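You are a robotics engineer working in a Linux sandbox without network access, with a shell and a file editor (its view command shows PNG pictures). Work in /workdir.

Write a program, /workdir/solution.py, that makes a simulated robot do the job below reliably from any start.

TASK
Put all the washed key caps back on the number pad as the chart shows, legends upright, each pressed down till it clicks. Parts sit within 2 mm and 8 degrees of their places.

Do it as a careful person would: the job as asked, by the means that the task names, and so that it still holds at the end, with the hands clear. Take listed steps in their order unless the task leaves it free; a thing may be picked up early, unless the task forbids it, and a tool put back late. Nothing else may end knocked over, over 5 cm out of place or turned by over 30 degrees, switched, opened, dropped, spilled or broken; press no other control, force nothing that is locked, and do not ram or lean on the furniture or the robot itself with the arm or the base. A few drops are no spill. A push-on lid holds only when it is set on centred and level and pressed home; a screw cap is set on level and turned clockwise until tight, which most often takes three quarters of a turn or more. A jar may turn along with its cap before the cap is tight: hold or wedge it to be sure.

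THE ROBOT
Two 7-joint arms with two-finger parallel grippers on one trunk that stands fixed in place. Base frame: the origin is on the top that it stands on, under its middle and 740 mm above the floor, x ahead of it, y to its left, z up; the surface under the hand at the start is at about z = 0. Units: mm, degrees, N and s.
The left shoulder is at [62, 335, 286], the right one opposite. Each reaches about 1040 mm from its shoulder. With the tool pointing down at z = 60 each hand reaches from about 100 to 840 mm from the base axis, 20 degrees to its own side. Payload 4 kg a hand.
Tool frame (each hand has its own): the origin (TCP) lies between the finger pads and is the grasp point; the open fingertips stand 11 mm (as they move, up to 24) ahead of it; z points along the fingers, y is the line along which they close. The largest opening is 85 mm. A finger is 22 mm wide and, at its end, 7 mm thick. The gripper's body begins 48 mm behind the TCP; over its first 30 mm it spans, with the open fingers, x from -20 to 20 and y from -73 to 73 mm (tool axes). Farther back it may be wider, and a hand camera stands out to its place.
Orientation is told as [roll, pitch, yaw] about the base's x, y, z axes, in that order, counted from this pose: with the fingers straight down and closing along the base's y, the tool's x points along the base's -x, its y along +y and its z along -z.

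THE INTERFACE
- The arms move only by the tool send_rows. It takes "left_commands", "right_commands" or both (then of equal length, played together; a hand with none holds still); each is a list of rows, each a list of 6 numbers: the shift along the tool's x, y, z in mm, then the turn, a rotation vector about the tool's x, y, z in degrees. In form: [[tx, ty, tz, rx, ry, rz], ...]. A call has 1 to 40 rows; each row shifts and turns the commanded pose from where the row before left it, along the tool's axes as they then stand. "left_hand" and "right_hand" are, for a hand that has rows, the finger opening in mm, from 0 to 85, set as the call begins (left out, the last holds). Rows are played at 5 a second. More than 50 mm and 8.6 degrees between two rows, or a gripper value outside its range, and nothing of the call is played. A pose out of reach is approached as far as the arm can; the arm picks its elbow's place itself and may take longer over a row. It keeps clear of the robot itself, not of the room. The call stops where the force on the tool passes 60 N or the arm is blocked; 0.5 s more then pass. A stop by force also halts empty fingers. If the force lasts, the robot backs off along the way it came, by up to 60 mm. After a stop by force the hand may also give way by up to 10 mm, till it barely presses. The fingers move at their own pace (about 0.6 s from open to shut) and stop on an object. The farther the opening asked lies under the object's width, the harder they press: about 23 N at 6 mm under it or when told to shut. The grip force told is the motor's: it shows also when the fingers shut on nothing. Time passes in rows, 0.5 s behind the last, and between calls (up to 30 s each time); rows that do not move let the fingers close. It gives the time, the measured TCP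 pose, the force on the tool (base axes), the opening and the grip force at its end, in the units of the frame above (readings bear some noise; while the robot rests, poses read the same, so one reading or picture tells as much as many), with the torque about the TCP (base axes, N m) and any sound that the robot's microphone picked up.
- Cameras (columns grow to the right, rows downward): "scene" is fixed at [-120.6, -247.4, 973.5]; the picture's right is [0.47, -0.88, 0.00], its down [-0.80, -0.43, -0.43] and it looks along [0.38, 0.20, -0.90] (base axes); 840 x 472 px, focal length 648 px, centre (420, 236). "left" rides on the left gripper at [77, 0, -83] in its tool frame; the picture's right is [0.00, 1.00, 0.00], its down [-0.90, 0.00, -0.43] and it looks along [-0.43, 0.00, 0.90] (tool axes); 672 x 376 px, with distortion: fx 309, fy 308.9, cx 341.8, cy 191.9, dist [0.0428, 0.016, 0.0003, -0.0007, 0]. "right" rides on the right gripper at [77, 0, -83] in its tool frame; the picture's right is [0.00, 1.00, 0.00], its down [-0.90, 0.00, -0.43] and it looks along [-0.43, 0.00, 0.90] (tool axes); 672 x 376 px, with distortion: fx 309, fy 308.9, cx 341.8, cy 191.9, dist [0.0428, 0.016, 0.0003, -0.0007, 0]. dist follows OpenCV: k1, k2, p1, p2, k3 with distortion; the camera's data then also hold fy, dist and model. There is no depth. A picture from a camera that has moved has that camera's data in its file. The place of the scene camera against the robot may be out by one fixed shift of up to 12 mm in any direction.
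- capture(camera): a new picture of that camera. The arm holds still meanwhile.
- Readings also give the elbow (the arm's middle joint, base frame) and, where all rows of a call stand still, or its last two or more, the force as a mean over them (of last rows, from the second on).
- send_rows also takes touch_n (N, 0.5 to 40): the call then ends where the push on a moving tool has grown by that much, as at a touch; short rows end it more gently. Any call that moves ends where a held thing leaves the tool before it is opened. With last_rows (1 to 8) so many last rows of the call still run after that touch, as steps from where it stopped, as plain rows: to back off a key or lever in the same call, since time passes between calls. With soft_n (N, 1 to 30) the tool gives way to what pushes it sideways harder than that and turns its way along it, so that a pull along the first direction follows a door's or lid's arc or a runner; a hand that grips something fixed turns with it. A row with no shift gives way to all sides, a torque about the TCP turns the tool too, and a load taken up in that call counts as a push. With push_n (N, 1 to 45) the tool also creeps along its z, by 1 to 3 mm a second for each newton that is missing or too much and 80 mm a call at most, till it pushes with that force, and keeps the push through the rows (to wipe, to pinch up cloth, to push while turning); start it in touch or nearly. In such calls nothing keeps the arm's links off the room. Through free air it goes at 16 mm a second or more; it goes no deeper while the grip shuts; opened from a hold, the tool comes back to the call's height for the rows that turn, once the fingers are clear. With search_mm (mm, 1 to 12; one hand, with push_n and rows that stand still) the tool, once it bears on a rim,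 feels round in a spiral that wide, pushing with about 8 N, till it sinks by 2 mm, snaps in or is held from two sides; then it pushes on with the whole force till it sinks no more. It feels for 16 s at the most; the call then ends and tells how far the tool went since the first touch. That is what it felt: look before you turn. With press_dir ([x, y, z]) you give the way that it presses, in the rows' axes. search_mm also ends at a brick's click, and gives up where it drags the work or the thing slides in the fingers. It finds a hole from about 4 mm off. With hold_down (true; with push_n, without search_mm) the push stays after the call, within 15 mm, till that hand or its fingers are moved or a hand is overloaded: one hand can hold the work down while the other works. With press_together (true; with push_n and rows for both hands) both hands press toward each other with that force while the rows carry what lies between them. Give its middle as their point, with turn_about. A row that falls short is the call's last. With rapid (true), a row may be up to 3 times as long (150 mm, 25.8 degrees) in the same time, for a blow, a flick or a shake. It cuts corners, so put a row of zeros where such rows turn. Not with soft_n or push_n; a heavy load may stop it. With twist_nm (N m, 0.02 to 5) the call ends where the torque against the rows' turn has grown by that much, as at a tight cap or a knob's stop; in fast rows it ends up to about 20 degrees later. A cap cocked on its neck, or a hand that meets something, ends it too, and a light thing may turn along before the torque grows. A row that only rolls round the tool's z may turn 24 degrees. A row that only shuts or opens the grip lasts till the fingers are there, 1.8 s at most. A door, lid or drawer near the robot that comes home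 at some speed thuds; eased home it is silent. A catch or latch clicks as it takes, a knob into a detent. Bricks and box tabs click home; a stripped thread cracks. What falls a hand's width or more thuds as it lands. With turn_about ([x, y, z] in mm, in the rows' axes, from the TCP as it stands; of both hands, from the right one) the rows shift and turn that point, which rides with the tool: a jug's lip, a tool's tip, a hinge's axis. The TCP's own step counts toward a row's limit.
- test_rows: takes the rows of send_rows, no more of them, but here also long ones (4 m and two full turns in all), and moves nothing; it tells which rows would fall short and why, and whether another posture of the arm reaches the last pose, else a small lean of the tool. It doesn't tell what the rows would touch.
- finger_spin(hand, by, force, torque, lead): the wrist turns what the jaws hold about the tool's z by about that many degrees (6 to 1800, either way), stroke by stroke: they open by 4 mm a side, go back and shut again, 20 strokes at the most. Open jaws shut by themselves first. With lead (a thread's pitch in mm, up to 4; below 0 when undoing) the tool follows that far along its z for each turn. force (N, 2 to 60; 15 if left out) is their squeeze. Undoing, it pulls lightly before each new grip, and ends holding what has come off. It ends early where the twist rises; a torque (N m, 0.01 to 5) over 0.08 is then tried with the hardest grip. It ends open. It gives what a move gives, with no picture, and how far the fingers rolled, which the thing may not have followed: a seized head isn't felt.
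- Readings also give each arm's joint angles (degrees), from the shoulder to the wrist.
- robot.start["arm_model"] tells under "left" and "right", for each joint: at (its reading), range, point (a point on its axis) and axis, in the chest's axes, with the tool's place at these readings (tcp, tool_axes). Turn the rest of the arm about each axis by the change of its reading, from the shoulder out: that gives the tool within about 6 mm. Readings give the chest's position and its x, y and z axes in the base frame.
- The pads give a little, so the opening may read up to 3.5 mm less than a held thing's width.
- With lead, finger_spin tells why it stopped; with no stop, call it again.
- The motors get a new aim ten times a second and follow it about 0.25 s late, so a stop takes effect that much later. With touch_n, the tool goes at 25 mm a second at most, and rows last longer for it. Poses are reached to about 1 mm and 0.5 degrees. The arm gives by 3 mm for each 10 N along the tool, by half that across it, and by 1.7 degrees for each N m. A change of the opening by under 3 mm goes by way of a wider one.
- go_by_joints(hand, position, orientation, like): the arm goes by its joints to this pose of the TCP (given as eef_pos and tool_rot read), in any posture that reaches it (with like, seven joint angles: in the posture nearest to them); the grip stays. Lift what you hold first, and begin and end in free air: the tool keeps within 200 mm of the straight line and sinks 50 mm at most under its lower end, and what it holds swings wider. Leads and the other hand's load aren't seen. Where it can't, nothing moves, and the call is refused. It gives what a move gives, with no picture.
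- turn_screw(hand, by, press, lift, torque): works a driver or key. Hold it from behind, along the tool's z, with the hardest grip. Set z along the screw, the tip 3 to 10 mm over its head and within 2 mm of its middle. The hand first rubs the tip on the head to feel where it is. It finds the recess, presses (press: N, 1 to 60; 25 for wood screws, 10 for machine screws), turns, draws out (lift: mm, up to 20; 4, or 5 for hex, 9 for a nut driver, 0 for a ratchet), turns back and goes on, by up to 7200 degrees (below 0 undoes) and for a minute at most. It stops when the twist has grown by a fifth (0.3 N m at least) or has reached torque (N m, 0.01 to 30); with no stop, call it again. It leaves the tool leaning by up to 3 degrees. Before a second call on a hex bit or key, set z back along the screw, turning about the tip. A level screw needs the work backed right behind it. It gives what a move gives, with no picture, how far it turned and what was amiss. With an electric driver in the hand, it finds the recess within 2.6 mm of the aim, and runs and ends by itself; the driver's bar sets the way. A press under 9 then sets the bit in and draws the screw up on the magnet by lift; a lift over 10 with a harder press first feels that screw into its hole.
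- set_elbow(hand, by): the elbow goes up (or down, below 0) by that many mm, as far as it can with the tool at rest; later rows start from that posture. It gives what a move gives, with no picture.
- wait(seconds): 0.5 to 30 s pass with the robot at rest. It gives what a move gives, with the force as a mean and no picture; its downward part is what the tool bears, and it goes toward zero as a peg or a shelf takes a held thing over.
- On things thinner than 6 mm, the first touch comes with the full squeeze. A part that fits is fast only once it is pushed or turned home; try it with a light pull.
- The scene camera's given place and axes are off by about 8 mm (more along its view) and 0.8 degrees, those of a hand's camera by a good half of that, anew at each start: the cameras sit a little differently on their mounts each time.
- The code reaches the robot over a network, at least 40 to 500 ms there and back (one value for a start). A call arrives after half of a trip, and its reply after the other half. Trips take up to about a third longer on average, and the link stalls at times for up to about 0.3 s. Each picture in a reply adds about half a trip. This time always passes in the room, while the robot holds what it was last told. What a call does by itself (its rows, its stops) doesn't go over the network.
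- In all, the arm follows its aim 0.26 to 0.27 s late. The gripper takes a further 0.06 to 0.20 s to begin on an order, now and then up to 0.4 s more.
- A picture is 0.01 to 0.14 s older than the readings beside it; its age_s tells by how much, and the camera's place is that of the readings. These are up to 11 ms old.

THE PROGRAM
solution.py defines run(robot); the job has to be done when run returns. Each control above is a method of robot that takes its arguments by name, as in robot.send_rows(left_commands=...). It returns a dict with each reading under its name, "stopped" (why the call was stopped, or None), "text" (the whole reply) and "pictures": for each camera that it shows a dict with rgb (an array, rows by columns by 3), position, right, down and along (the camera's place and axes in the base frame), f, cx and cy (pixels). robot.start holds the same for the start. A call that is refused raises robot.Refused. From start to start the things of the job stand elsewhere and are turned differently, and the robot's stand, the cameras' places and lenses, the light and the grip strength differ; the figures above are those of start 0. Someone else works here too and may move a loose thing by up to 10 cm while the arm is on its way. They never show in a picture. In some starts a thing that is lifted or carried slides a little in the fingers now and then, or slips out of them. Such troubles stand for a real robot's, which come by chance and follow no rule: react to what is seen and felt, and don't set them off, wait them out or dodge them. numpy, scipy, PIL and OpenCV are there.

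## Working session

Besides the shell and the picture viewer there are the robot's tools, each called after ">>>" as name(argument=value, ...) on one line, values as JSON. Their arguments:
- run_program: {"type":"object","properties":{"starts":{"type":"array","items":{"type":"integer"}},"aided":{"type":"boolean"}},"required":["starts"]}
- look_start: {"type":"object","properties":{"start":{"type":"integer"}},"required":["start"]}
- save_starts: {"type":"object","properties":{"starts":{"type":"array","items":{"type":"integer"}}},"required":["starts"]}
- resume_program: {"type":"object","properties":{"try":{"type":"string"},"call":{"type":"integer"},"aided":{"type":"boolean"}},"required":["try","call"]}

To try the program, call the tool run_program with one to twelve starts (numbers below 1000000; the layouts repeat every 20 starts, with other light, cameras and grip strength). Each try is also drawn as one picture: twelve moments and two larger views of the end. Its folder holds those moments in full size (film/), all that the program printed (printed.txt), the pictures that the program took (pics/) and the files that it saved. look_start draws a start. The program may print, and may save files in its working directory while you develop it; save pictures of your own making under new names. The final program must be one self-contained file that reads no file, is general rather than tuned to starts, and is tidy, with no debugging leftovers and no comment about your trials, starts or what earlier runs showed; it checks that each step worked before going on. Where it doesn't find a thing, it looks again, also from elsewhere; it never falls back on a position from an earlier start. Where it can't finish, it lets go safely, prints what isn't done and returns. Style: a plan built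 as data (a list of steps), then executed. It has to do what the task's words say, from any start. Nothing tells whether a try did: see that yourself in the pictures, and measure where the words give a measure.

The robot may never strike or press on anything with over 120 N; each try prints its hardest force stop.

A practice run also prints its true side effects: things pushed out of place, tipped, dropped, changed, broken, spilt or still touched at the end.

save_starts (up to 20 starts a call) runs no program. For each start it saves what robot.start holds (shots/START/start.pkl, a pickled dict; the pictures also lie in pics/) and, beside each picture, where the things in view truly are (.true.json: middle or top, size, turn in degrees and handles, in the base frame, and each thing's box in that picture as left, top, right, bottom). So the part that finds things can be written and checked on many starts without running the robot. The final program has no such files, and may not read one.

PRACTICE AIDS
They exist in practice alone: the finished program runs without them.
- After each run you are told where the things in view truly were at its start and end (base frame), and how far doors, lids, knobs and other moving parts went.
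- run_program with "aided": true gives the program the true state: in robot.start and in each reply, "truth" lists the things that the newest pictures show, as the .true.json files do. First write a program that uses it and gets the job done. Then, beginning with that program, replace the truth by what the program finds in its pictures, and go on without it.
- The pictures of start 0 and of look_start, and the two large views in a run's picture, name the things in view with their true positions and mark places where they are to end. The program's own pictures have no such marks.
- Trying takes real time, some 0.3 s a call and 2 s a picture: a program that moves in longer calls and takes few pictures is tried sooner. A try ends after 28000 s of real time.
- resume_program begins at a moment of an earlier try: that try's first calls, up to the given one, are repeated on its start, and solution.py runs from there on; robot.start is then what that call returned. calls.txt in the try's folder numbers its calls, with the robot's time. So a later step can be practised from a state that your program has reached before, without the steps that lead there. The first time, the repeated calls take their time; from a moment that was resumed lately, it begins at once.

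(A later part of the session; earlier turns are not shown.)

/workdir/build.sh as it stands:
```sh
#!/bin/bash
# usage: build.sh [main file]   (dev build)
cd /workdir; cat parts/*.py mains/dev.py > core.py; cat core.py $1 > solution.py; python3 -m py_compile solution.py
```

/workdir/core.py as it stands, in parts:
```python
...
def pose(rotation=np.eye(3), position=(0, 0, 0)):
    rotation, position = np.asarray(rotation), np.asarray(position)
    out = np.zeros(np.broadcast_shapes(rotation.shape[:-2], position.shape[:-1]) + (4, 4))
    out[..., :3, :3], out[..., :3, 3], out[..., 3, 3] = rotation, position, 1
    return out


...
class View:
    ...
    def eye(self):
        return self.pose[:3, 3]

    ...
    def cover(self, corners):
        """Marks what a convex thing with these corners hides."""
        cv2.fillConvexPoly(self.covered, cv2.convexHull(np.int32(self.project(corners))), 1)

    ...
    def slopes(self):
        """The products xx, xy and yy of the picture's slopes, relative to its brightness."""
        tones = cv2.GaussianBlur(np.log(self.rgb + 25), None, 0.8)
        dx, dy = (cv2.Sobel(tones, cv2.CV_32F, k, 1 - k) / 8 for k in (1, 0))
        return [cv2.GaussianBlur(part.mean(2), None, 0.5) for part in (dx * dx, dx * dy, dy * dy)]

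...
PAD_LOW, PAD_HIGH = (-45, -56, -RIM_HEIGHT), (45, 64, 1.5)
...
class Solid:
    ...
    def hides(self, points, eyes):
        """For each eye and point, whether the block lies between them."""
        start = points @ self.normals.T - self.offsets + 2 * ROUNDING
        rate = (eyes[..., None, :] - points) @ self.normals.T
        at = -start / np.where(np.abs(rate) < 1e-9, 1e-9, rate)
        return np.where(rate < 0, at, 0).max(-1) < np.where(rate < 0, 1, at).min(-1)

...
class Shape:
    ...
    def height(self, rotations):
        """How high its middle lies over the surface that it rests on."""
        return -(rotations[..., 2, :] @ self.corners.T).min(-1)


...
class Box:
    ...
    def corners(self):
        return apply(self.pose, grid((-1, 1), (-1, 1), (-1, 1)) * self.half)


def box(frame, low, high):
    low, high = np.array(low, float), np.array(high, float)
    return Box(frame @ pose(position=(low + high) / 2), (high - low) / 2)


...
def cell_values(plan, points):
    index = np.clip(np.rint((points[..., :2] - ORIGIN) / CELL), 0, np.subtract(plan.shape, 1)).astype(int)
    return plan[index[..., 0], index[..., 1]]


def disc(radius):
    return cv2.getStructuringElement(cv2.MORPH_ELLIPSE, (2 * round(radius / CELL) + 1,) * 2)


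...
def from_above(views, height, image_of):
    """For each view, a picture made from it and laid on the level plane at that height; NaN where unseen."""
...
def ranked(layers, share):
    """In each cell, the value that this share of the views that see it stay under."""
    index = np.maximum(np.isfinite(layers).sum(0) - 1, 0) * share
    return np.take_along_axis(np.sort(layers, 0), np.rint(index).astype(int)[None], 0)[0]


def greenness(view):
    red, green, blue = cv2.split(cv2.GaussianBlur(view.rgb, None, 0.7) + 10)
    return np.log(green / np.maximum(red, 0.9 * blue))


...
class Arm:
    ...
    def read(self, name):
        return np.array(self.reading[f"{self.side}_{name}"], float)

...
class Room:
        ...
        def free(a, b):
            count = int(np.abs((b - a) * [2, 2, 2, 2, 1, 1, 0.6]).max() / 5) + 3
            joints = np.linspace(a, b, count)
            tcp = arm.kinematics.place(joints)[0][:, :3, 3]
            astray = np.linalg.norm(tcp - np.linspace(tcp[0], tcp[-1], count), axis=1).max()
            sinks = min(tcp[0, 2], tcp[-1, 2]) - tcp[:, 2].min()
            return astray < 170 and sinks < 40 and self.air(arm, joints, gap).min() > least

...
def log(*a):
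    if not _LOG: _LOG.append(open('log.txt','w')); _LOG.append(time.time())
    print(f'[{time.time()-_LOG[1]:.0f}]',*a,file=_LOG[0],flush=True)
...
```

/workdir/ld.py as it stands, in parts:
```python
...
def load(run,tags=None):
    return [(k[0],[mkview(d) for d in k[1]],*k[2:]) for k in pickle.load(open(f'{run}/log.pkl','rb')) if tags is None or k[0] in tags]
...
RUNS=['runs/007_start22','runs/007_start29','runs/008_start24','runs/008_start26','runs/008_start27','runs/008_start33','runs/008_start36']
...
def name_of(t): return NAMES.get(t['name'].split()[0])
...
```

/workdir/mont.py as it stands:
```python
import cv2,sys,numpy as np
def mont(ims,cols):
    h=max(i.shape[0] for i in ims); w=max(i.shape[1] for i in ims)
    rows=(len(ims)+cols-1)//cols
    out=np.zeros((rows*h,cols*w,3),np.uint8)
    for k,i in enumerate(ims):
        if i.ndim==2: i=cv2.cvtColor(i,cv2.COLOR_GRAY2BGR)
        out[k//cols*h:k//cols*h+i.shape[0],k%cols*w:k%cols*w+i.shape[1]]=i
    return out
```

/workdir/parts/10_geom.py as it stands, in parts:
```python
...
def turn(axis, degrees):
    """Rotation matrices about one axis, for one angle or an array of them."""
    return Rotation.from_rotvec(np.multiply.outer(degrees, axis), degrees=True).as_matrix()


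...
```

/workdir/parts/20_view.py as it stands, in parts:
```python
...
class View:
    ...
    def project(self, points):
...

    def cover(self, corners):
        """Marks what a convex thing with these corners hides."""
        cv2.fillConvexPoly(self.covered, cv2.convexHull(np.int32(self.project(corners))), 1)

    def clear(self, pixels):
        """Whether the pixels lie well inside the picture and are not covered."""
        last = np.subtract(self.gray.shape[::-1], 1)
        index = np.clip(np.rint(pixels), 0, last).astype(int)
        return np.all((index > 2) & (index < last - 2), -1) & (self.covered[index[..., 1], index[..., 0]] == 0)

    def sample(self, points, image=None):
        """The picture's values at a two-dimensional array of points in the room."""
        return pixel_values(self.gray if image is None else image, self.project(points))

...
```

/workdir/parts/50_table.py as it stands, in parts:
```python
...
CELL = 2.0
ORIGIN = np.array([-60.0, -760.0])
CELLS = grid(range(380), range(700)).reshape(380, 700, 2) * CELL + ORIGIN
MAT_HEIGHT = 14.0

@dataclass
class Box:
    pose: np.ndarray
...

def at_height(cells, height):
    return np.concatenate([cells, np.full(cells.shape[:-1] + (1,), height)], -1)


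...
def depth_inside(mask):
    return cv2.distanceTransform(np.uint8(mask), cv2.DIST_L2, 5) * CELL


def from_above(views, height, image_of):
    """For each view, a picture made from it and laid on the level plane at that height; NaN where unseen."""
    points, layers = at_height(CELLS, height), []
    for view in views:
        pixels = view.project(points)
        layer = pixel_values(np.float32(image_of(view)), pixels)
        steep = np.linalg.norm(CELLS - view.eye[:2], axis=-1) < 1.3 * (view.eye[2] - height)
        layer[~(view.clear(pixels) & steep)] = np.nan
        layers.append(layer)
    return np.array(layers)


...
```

```bash
cat /tmp/bash_jobs.1000/940d93d261f0/stdout /tmp/bash_jobs.1000/940d93d261f0/stderr | sed 's/np.float64//g' | cut -c1-260
```

```text
runs/007_start22 155 3s 104s [array([148., 142.,  14.]), array([148., 140.,  14.])] 5
   true 7 [385.0, -128.0, 8.0] 52 (None, (16.7), (0.65), 3)
   true - [185.0, 149.0, 9.0] 180 (None, (19.0), (0.7), 3)
   false [([122.0, -423.0], None, 23.0, 0.58, 1), ([131.0, -435.0], None, 21.8, 0.61, 1), ([128.0, -469.0], None, 21.8, 0.63, 1), ([167.0, 387.0], None, 19.7, 0.54, 1), ([198.0, -532.0], None, 15.0, 0.55, 1)]
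runs/007_start29 197 2s 119s [array([148., 144.,  14.]), array([144., 148.,  14.])] 2
   true 8 [142.0, -10.0, 9.0] 0 (None, (8.2), (0.64), 2)
   true 5 [286.0, -68.0, 9.0] 97 (None, (12.0), (0.55), 2)
   true 2 [205.0, 10.0, 9.0] 0 (None, (14.6), (0.64), 3)
   true 0 [407.0, 201.0, 9.0] 0 None
   false [([608.0, 244.0], None, 21.1, 0.54, 1), ([392.0, 520.0], None, 20.8, 0.53, 1), ([166.0, 398.0], None, 20.7, 0.55, 1), ([154.0, -419.0], None, 17.8, 0.57, 1), ([360.0, 461.0], None, 17.2, 0.56, 1)]
runs/008_start24 169 2s 99s [array([152., 144.,  14.]), array([158., 140.,  14.])] 2
   true Num Lock [418.0, 80.0, 9.0] 0 (None, (8.5), (0.52), 3)
   true 7 [148.0, -120.0, 9.0] 0 (None, (8.3), (0.45), 3)
   true - [72.0, -72.0, 9.0] 0 (None, (3.8), (0.38), 1)
   true 1 [240.0, -169.0, 9.0] 97 None
   true 0 [395.0, 137.0, 9.0] 0 (None, (-1.1), (0.5), 3)
   false [([378.0, 409.0], None, 25.7, 0.63, 1), ([196.0, 392.0], None, 19.6, 0.54, 1), ([431.0, 362.0], None, 19.1, 0.52, 1), ([157.0, 232.0], None, 17.6, 0.57, 1), ([482.0, -176.0], None, 16.8, 0.54, 1)]
runs/008_start26 161 2s 97s [array([144., 142.,  14.]), array([146., 138.,  14.])] 3
   true Num Lock [110.0, 36.0, 9.0] 0 (None, (3.9), (0.42), 2)
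   true 5 [416.0, -212.0, 9.0] 0 (None, (12.1), (0.57), 3)
   false [([192.0, 61.0], 'Del', 22.6, 0.64, 2), ([435.0, 462.0], None, 20.9, 0.55, 1), ([128.0, -470.0], None, 20.6, 0.63, 1), ([213.0, 504.0], None, 19.4, 0.52, 1), ([345.0, 354.0], None, 18.0, 0.58, 2)]
runs/008_start27 189 2s 121s [array([146., 142.,  14.]), array([146., 142.,  14.])] 4
   true / [128.0, -212.0, 9.0] 0 (None, (0.8), (0.45), 3)
   true * [95.0, -108.0, 9.0] 0 (None, (7.1), (0.48), 3)
   true Back [397.0, 119.0, 9.0] 0 (None, (9.8), (0.56), 3)
   true 7 [138.0, 31.0, 9.0] 0 None
   true 8 [157.0, 148.0, 9.0] 0 None
   true 9 [403.0, -69.0, 9.0] 0 (None, (13.2), (0.61), 3)
   true 5 [237.0, -84.0, 9.0] 0 (None, (14.7), (0.69), 3)
   true 2 [406.0, 1.0, 9.0] 0 (None, (14.7), (0.62), 3)
   true 3 [186.0, -253.0, 9.0] 0 (None, (13.8), (0.57), 3)
   false [([258.0, 460.0], None, 23.1, 0.61, 1), ([125.0, -470.0], None, 20.8, 0.59, 1), ([194.0, 196.0], 'Del', 20.2, 0.69, 3), ([358.0, 504.0], None, 17.3, 0.5, 1), ([579.0, -75.0], None, 16.4, 0.52, 1)]
runs/008_start33 148 2s 98s [array([146., 144.,  14.]), array([144., 148.,  14.])] 2
   true Back [199.0, 205.0, 9.0] 97 (None, (18.0), (0.72), 3)
   true 4 [155.0, -24.0, 9.0] 0 None
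   true 0 [403.0, 54.0, 9.0] 0 None
   false [([206.0, 48.0], 'Del', 29.1, 0.76, 3), ([509.0, 351.0], None, 24.5, 0.62, 2), ([121.0, -470.0], None, 16.5, 0.51, 2), ([470.0, -277.0], None, 15.5, 0.53, 1), ([476.0, -60.0], None, 14.8, 0.51, 1)]
runs/008_start36 185 3s 106s [array([148., 144.,  14.]), array([146., 142.,  14.])] 2
   true Enter [217.0, -178.0, 10.0] 26 (None, (30.7), (0.69), 3)
   false [([400.0, -192.0], 'Del', 29.4, 0.77, 2), ([127.0, -424.0], None, 22.5, 0.58, 1), ([480.0, -75.0], None, 21.5, 0.59, 1), ([569.0, -56.0], None, 19.4, 0.56, 1), ([119.0, -474.0], None, 18.4, 0.53, 1)]
```

View /workdir/v/a.png

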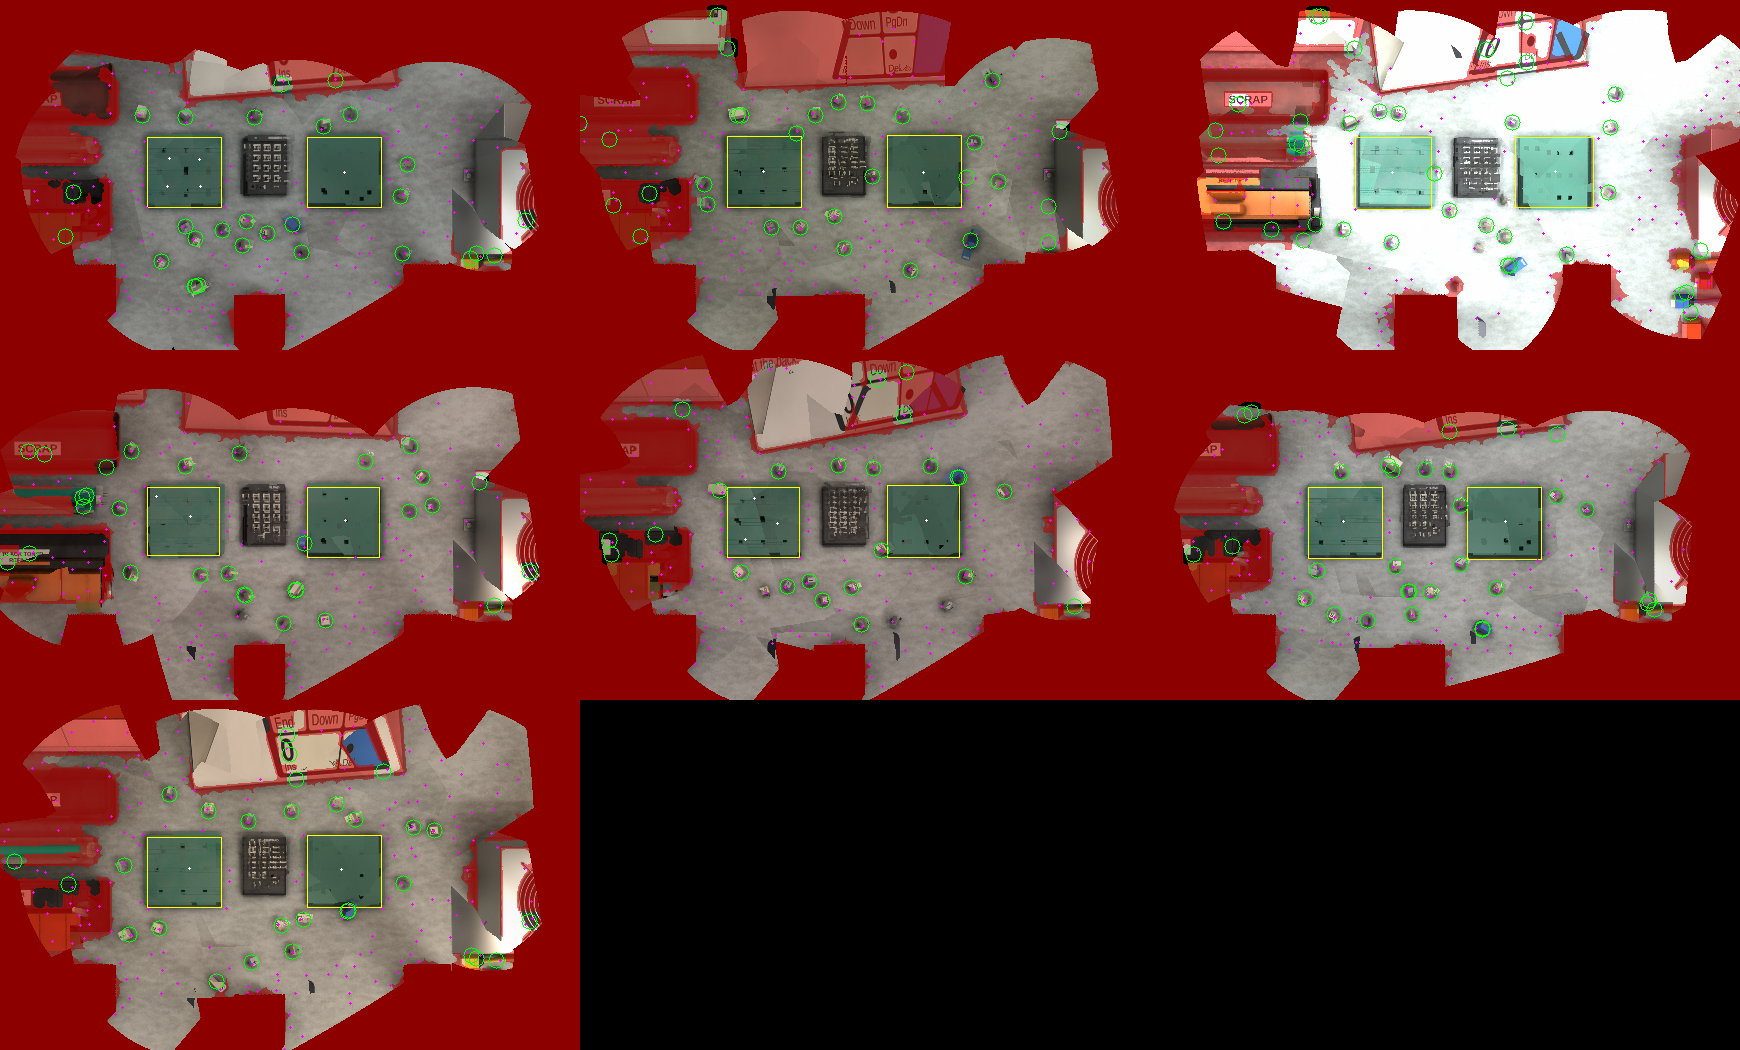

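```bash
cd /workdir && cat >> ld.py <<'E'
TRUNK=[box(np.eye(4), (-50, -50, 0), (50, 50, 72)),box(np.eye(4), (-90, -24, 70), (79, 24, 98))]+[box(np.eye(4),(15,s*335-47,0),(109,s*335+47,100)) for s in(1,-1)]
def survey_of(run):
    D=load(run,['survey','pad','truth']); vs=D[0][1]
    for v in vs:
        for b in TRUNK:
            if ((b.corners()-v.eye)@v.pose[:3,2]).min()>20: v.cover(b.corners())
    return vs,D[1][2],[t for t in D[2][2].values() if name_of(t)]
def plan_im(a,k): return (np.nan_to_num(a)*k).clip(0,255).astype(np.uint8)[::-1,::-1][50:-20,90:-70]
E
cat > t10.py <<'E'
from ld import *
import sys,time
ims=[]
for run in [RUNS[i] for i in (1,2,4,5)]:
    vs,pad,truth=survey_of(run)
    def grain(v):
        t=np.log(v.gray+25); d=cv2.GaussianBlur(t,None,1.0)-cv2.GaussianBlur(t,None,2.0)
        return cv2.GaussianBlur(np.abs(d),None,3)
    G=ranked(from_above(vs,0,grain),0.5)
    def corner(v):
        xx, xy, yy = v.slopes; e=xx+yy
        keep = cv2.erode(np.uint8(greenness(v) < 0.08), np.ones((3, 3)))*e / (e*e + 0.045 ** 4)
        blur = 5 * v.focal[0] / (v.eye[2] - 13)
        xx, xy, yy = (cv2.GaussianBlur(part * keep, None, blur) for part in (xx, xy, yy))
        return (xx + yy) / 2 - np.hypot((xx - yy) / 2, xy)
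    C=cv2.GaussianBlur(np.nan_to_num(ranked(from_above(vs,13,corner),0.6)),None,1)
    print(run,np.nanmedian(G),np.sort([cell_values(cv2.dilate(C,disc(10)),np.array(t['centre'])) for t in truth]).round(3).tolist())
    R=ranked(from_above(vs,0,lambda v:cv2.dilate(np.sqrt(v.slopes[0]+v.slopes[2]),np.ones((3,3)))),0.6)
    ims+=[plan_im(G,30000),plan_im(R,5000),plan_im(C,2500)]
cv2.imwrite('v/a.png',mont(ims,3))
E
python3 t10.py | sed 's/\(\.[0-9][0-9][0-9]\)[0-9]*/\1/g'
```

```text
runs/007_start29 0.005 [0.155, 0.167, 0.172, 0.194, 0.194, 0.195, 0.203, 0.210, 0.214, 0.228, 0.230, 0.244, 0.252, 0.259, 0.261, 0.263, 0.263, 0.298]
runs/008_start24 0.004 [0.115, 0.128, 0.155, 0.162, 0.170, 0.172, 0.172, 0.180, 0.194, 0.197, 0.206, 0.208, 0.209, 0.209, 0.212, 0.214, 0.217, 0.268]
runs/008_start27 0.005 [0.155, 0.190, 0.193, 0.231, 0.237, 0.238, 0.243, 0.243, 0.246, 0.25, 0.25, 0.254, 0.277, 0.279, 0.282, 0.287, 0.291]
runs/008_start33 0.005 [0.164, 0.172, 0.211, 0.215, 0.216, 0.219, 0.223, 0.238, 0.239, 0.240, 0.241, 0.243, 0.25, 0.259, 0.261, 0.263, 0.296]
```

View /workdir/v/a.png

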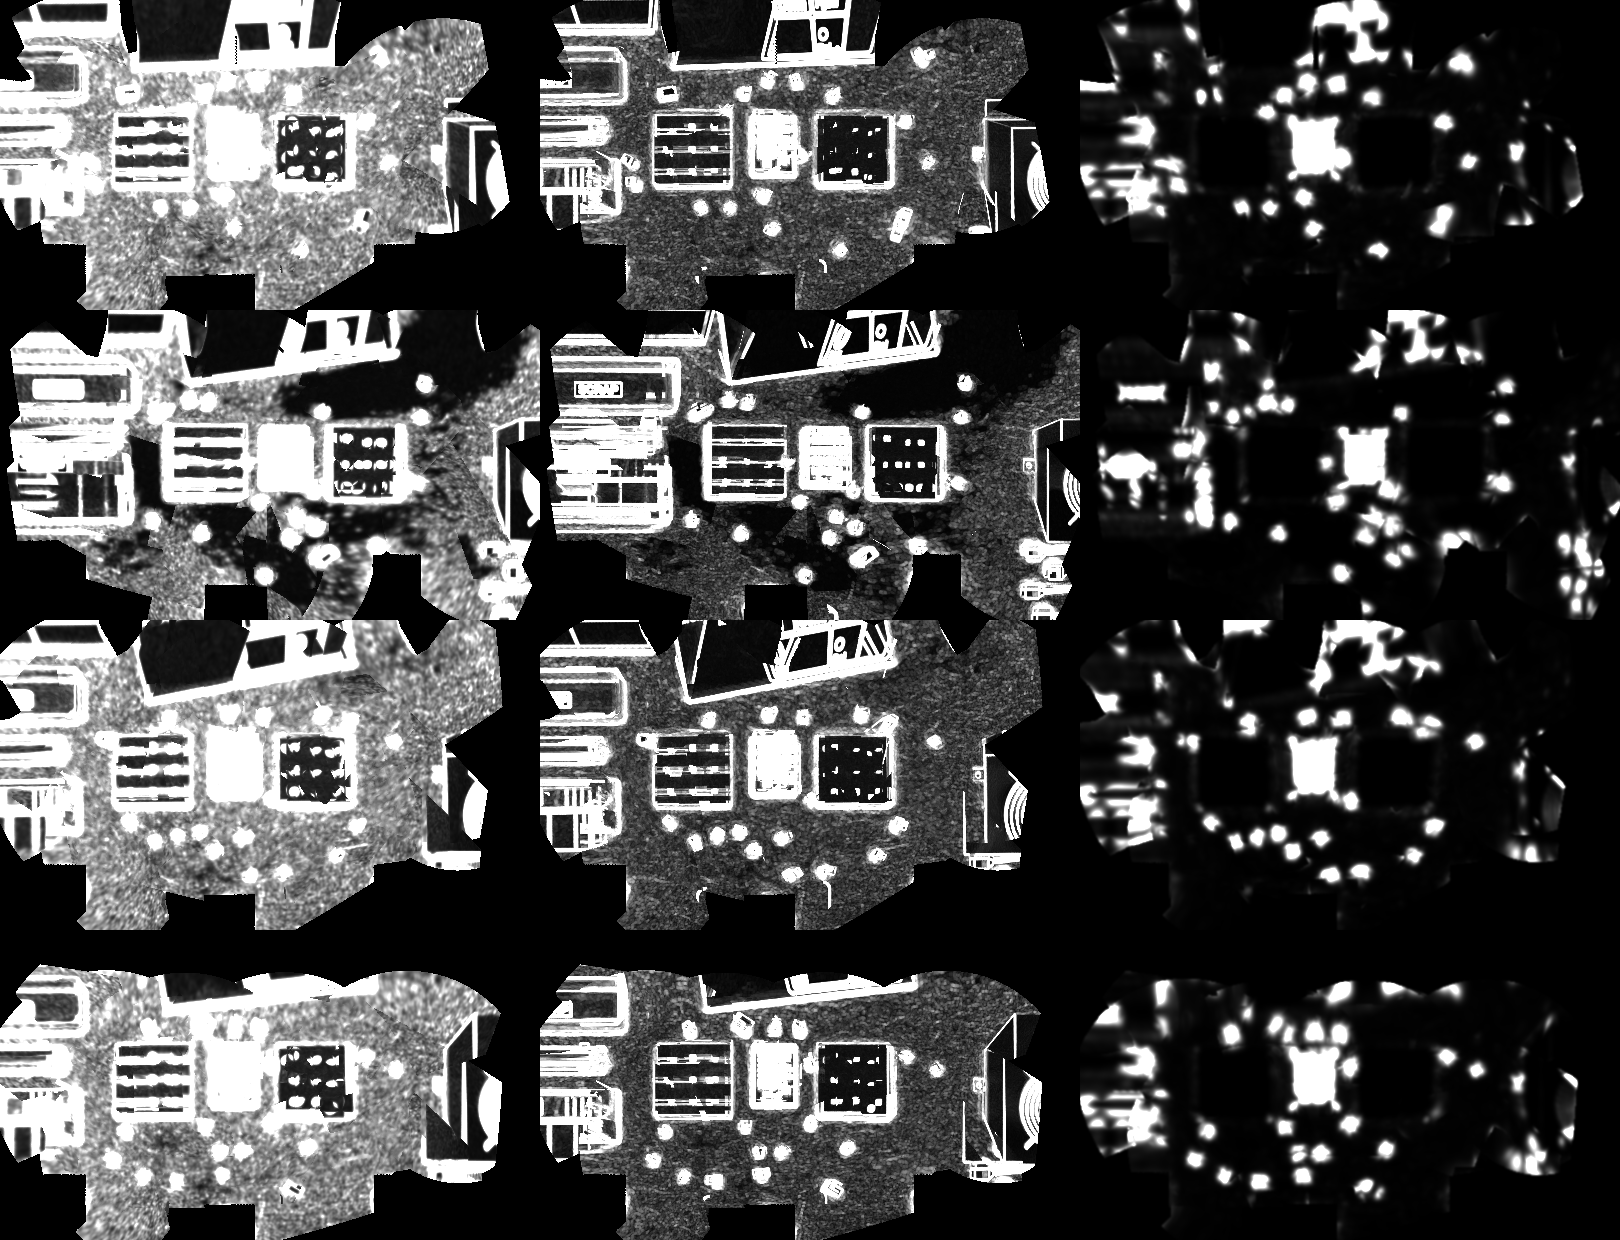

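```bash
cd /workdir && python3 - <<'E'
p='/workdir/parts/50_table.py'; s=open(p).read()
a=s.index('@dataclass\nclass Box'); b=s.index('def at_height')
boxsrc=s[a:b]; s=s[:a]+s[b:]
open('/workdir/parts/10_geom.py','a').write('\n\n'+boxsrc.rstrip()+'\n')
s=s[:s.index('def from_above')]+'''def from_above(views, height, image_of, share, cells=CELLS):
    """Lays a picture made from each view on the level plane at that height.

    Gives for each cell the value that this share of the views stay under, or NaN if none sees it.
    """
    points, layers = at_height(cells, height), []
    for view in views:
        layer = view.sample(points, np.float32(image_of(view)))
        layer[~view.overlooks(points)] = np.nan
        layers.append(layer)
    index = np.rint(np.maximum(np.isfinite(layers).sum(0) - 1, 0) * share).astype(int)
    return np.take_along_axis(np.sort(layers, 0), index[None], 0)[0]


def peaks(plan, radius, least):
    return (plan == cv2.dilate(plan, disc(radius))) & (plan > least)


def greenness(view):
    red, green, blue = cv2.split(cv2.GaussianBlur(view.rgb, None, 0.7) + 10)
    return np.log(green / np.maximum(red, 0.9 * blue))


def find_mats(views):
    """The green drying mats, and the places on them that lie farthest from holes and edges."""
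    green = np.uint8(from_above(views, MAT_HEIGHT, greenness, 0.2) > 0.12)
    solid = cv2.morphologyEx(cv2.morphologyEx(green, cv2.MORPH_CLOSE, disc(8)), cv2.MORPH_OPEN, disc(22))
    count, labels = cv2.connectedComponents(solid)
    mats = []
    for label in range(1, count):
        centre, size, angle = cv2.minAreaRect(np.float32(CELLS[labels == label]))
        half = np.array([size[0] + CELL, size[1] + CELL, MAT_HEIGHT]) / 2
        mats.append(Box(pose(turn(Z, angle), [*centre, MAT_HEIGHT / 2]), half))
    shade = from_above(views, MAT_HEIGHT, lambda view: view.gray / cv2.medianBlur(np.uint8(view.gray) | 1, 31), 0.3)
    room = cv2.GaussianBlur(depth_inside(green & solid & (shade > 0.62)), None, 1)
    return mats, at_height(CELLS[peaks(room, 16, 15)], MAT_HEIGHT)


def find_blobs(views, pad, cells=CELLS):
    """Places off the pad where the pictures show edges in more than one direction, as at a cap."""
    def cornerness(view):
        xx, xy, yy = view.slopes
        wanted = np.uint8((greenness(view) < 0.08) & (view.covered == 0))
        cv2.fillConvexPoly(wanted, view.outline(pad.corners()), 0)
        weight = cv2.erode(wanted, np.ones((3, 3))) * (xx + yy) / ((xx + yy) ** 2 + 0.045 ** 4)
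        blur = 5 * view.focal[0] / max(view.eye[2] - 13, 130)
        xx, xy, yy = (cv2.GaussianBlur(part * weight, None, blur) for part in (xx, xy, yy))
        return (xx + yy) / 2 - np.hypot((xx - yy) / 2, xy)

    plan = cv2.GaussianBlur(np.nan_to_num(from_above(views, 13, cornerness, 0.6, cells)), None, 1)
    found = peaks(plan, 10, 0.055)
    return at_height(cells[found], 13)[np.argsort(-plan[found])]


def find_floor(views, low_things):
    """The cells that bear the given low things, or the bare table round them: grained, but without edges."""
    def grain(view):
        tones = np.log(view.gray + 25)
        fine = cv2.GaussianBlur(tones, None, 1.0) - cv2.GaussianBlur(tones, None, 2.0)
        return cv2.GaussianBlur(np.abs(fine), None, 3)

    aside = np.min([thing.aside(at_height(CELLS, 0)) for thing in low_things], 0)
    ring = (aside > 15) & (aside < 60)
    edges = from_above(views, 0, lambda v: cv2.dilate(np.sqrt(v.slopes[0] + v.slopes[2]), np.ones((3, 3))), 0.6)
    grains = from_above(views, 0, grain, 0.5)
    glare = from_above(views, 0, lambda view: view.gray, 0.6) > 235
    bare = (edges < 0.018 + 1.2 * np.nanmedian(edges[ring])) & (glare | (grains > 0.4 * np.nanmedian(grains[ring])))
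    _, labels = cv2.connectedComponents(cv2.morphologyEx(np.uint8(bare), cv2.MORPH_OPEN, disc(4)), connectivity=4)
    return np.isin(labels, labels[(aside < 20) & (labels > 0)]) | (aside < 14)


def without_specks(floor):
    """The floor with the gaps filled that caps and shadows leave in it."""
    floor = cv2.morphologyEx(np.uint8(floor), cv2.MORPH_CLOSE, disc(6))
    _, gaps, sizes, _ = cv2.connectedComponentsWithStats(1 - floor, connectivity=4)
    return (floor > 0) | (sizes[gaps, cv2.CC_STAT_AREA] * CELL ** 2 < 6000)


def standing_free(floor, points):
    """For each point, the share of its surroundings that is floor."""
    ring = turn(Z, np.arange(0, 360, 15)) @ (30 * X)
    return cell_values(floor, points[..., None, :] + ring).mean(-1)
'''
open(p,'w').write(s)
p='/workdir/parts/20_view.py'; s=open(p).read()
s=s.replace('''    def cover(self, corners):
        """Marks what a convex thing with these corners hides."""
        cv2.fillConvexPoly(self.covered, cv2.convexHull(np.int32(self.project(corners))), 1)
''','''    def outline(self, corners):
        return cv2.convexHull(np.int32(np.rint(self.project(corners))))

    def cover(self, corners):
        """Marks what a convex thing with these corners hides."""
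        if ((corners - self.eye) @ self.pose[:3, 2]).min() > 15:
            cv2.fillConvexPoly(self.covered, self.outline(corners), 1)
''')
s=s.replace('''    def sample(self''','''    def overlooks(self, points):
        """Whether the points show in the picture, and from well above."""
        sight = self.eye - points
        return self.clear(self.project(points)) & (np.linalg.norm(sight[..., :2], axis=-1) < 1.3 * sight[..., 2])

    def sample(self''')
open(p,'w').write(s)
E
./build.sh mains/exp1.py; cat > t9.py <<'E'
from ld import *
import sys,time
ims=[]
for run in RUNS:
    vs,pad,truth=survey_of(run)
    t0=time.time(); mats,spots=find_mats(vs); padbox=box(pad,PAD_LOW,PAD_HIGH); blobs=find_blobs(vs,padbox)
    floor=without_specks(find_floor(vs,[padbox]+mats)); free=standing_free(floor,blobs)
    T=np.array([t['centre'] for t in truth]); d=np.linalg.norm(blobs[:,None,:2]-T[:,:2],axis=-1)
    print(run,len(blobs),f'{time.time()-t0:.0f}s',len(spots),'dist',np.sort(d.min(0))[-5:].round(),'free',np.sort(free[d.argmin(0)])[:4].round(2),'false',np.sort(free[d.min(1)>20])[::-1][:8].round(2))
    im=np.nan_to_num(np.dstack([from_above(vs,0,lambda v:v.rgb[...,k],0.5) for k in(2,1,0)])).clip(0,255).astype(np.uint8)
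    im[~floor,2]=np.maximum(im[~floor,2],140); im[~floor,:2]//=2
    P=lambda p:tuple(np.int32(np.rint((p[:2]-ORIGIN)/CELL))[::-1])
    for m in mats: cv2.polylines(im,[cv2.convexHull(np.array([P(c) for c in m.corners()]))],True,(0,255,255))
    for s in spots: cv2.circle(im,P(s),2,(255,0,0),-1)
    for b,f in zip(blobs,free): cv2.circle(im,P(b),7 if f>0.25 else 1,(0,255,0))
    ims.append(im[::-1,::-1][40:,60:-60])
cv2.imwrite('v/a.png',mont(ims,3))
E
python3 t9.py
```

```text
runs/007_start22 54 10s 22 dist [ 9.  9. 11. 13. 13.] free [0.79 1.   1.   1.  ] false [0.83 0.75 0.71 0.71 0.67 0.62 0.58 0.58]
runs/007_start29 60 6s 20 dist [ 6.  7.  9. 13. 13.] free [0.58 0.79 0.88 1.  ] false [0.67 0.67 0.62 0.62 0.62 0.62 0.62 0.58]
runs/008_start24 74 6s 22 dist [12. 13. 13. 14. 15.] free [0.79 0.96 1.   1.  ] false [1.   0.71 0.71 0.71 0.71 0.67 0.62 0.58]
runs/008_start26 57 6s 19 dist [ 8.  9.  9. 10. 12.] free [0.62 0.71 0.83 0.83] false [1.   1.   0.71 0.71 0.67 0.67 0.62 0.58]
runs/008_start27 69 8s 20 dist [ 6.  6.  6.  6. 17.] free [1. 1. 1. 1.] false [1.   0.67 0.67 0.67 0.62 0.62 0.62 0.58]
runs/008_start33 55 8s 22 dist [ 7.  7.  8. 11. 16.] free [0.54 1.   1.   1.  ] false [1.   0.71 0.71 0.67 0.62 0.58 0.58 0.58]
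runs/008_start36 64 7s 20 dist [ 5.  5.  5.  7. 11.] free [1. 1. 1. 1.] false [1.   0.83 0.83 0.83 0.71 0.71 0.67 0.67]
```

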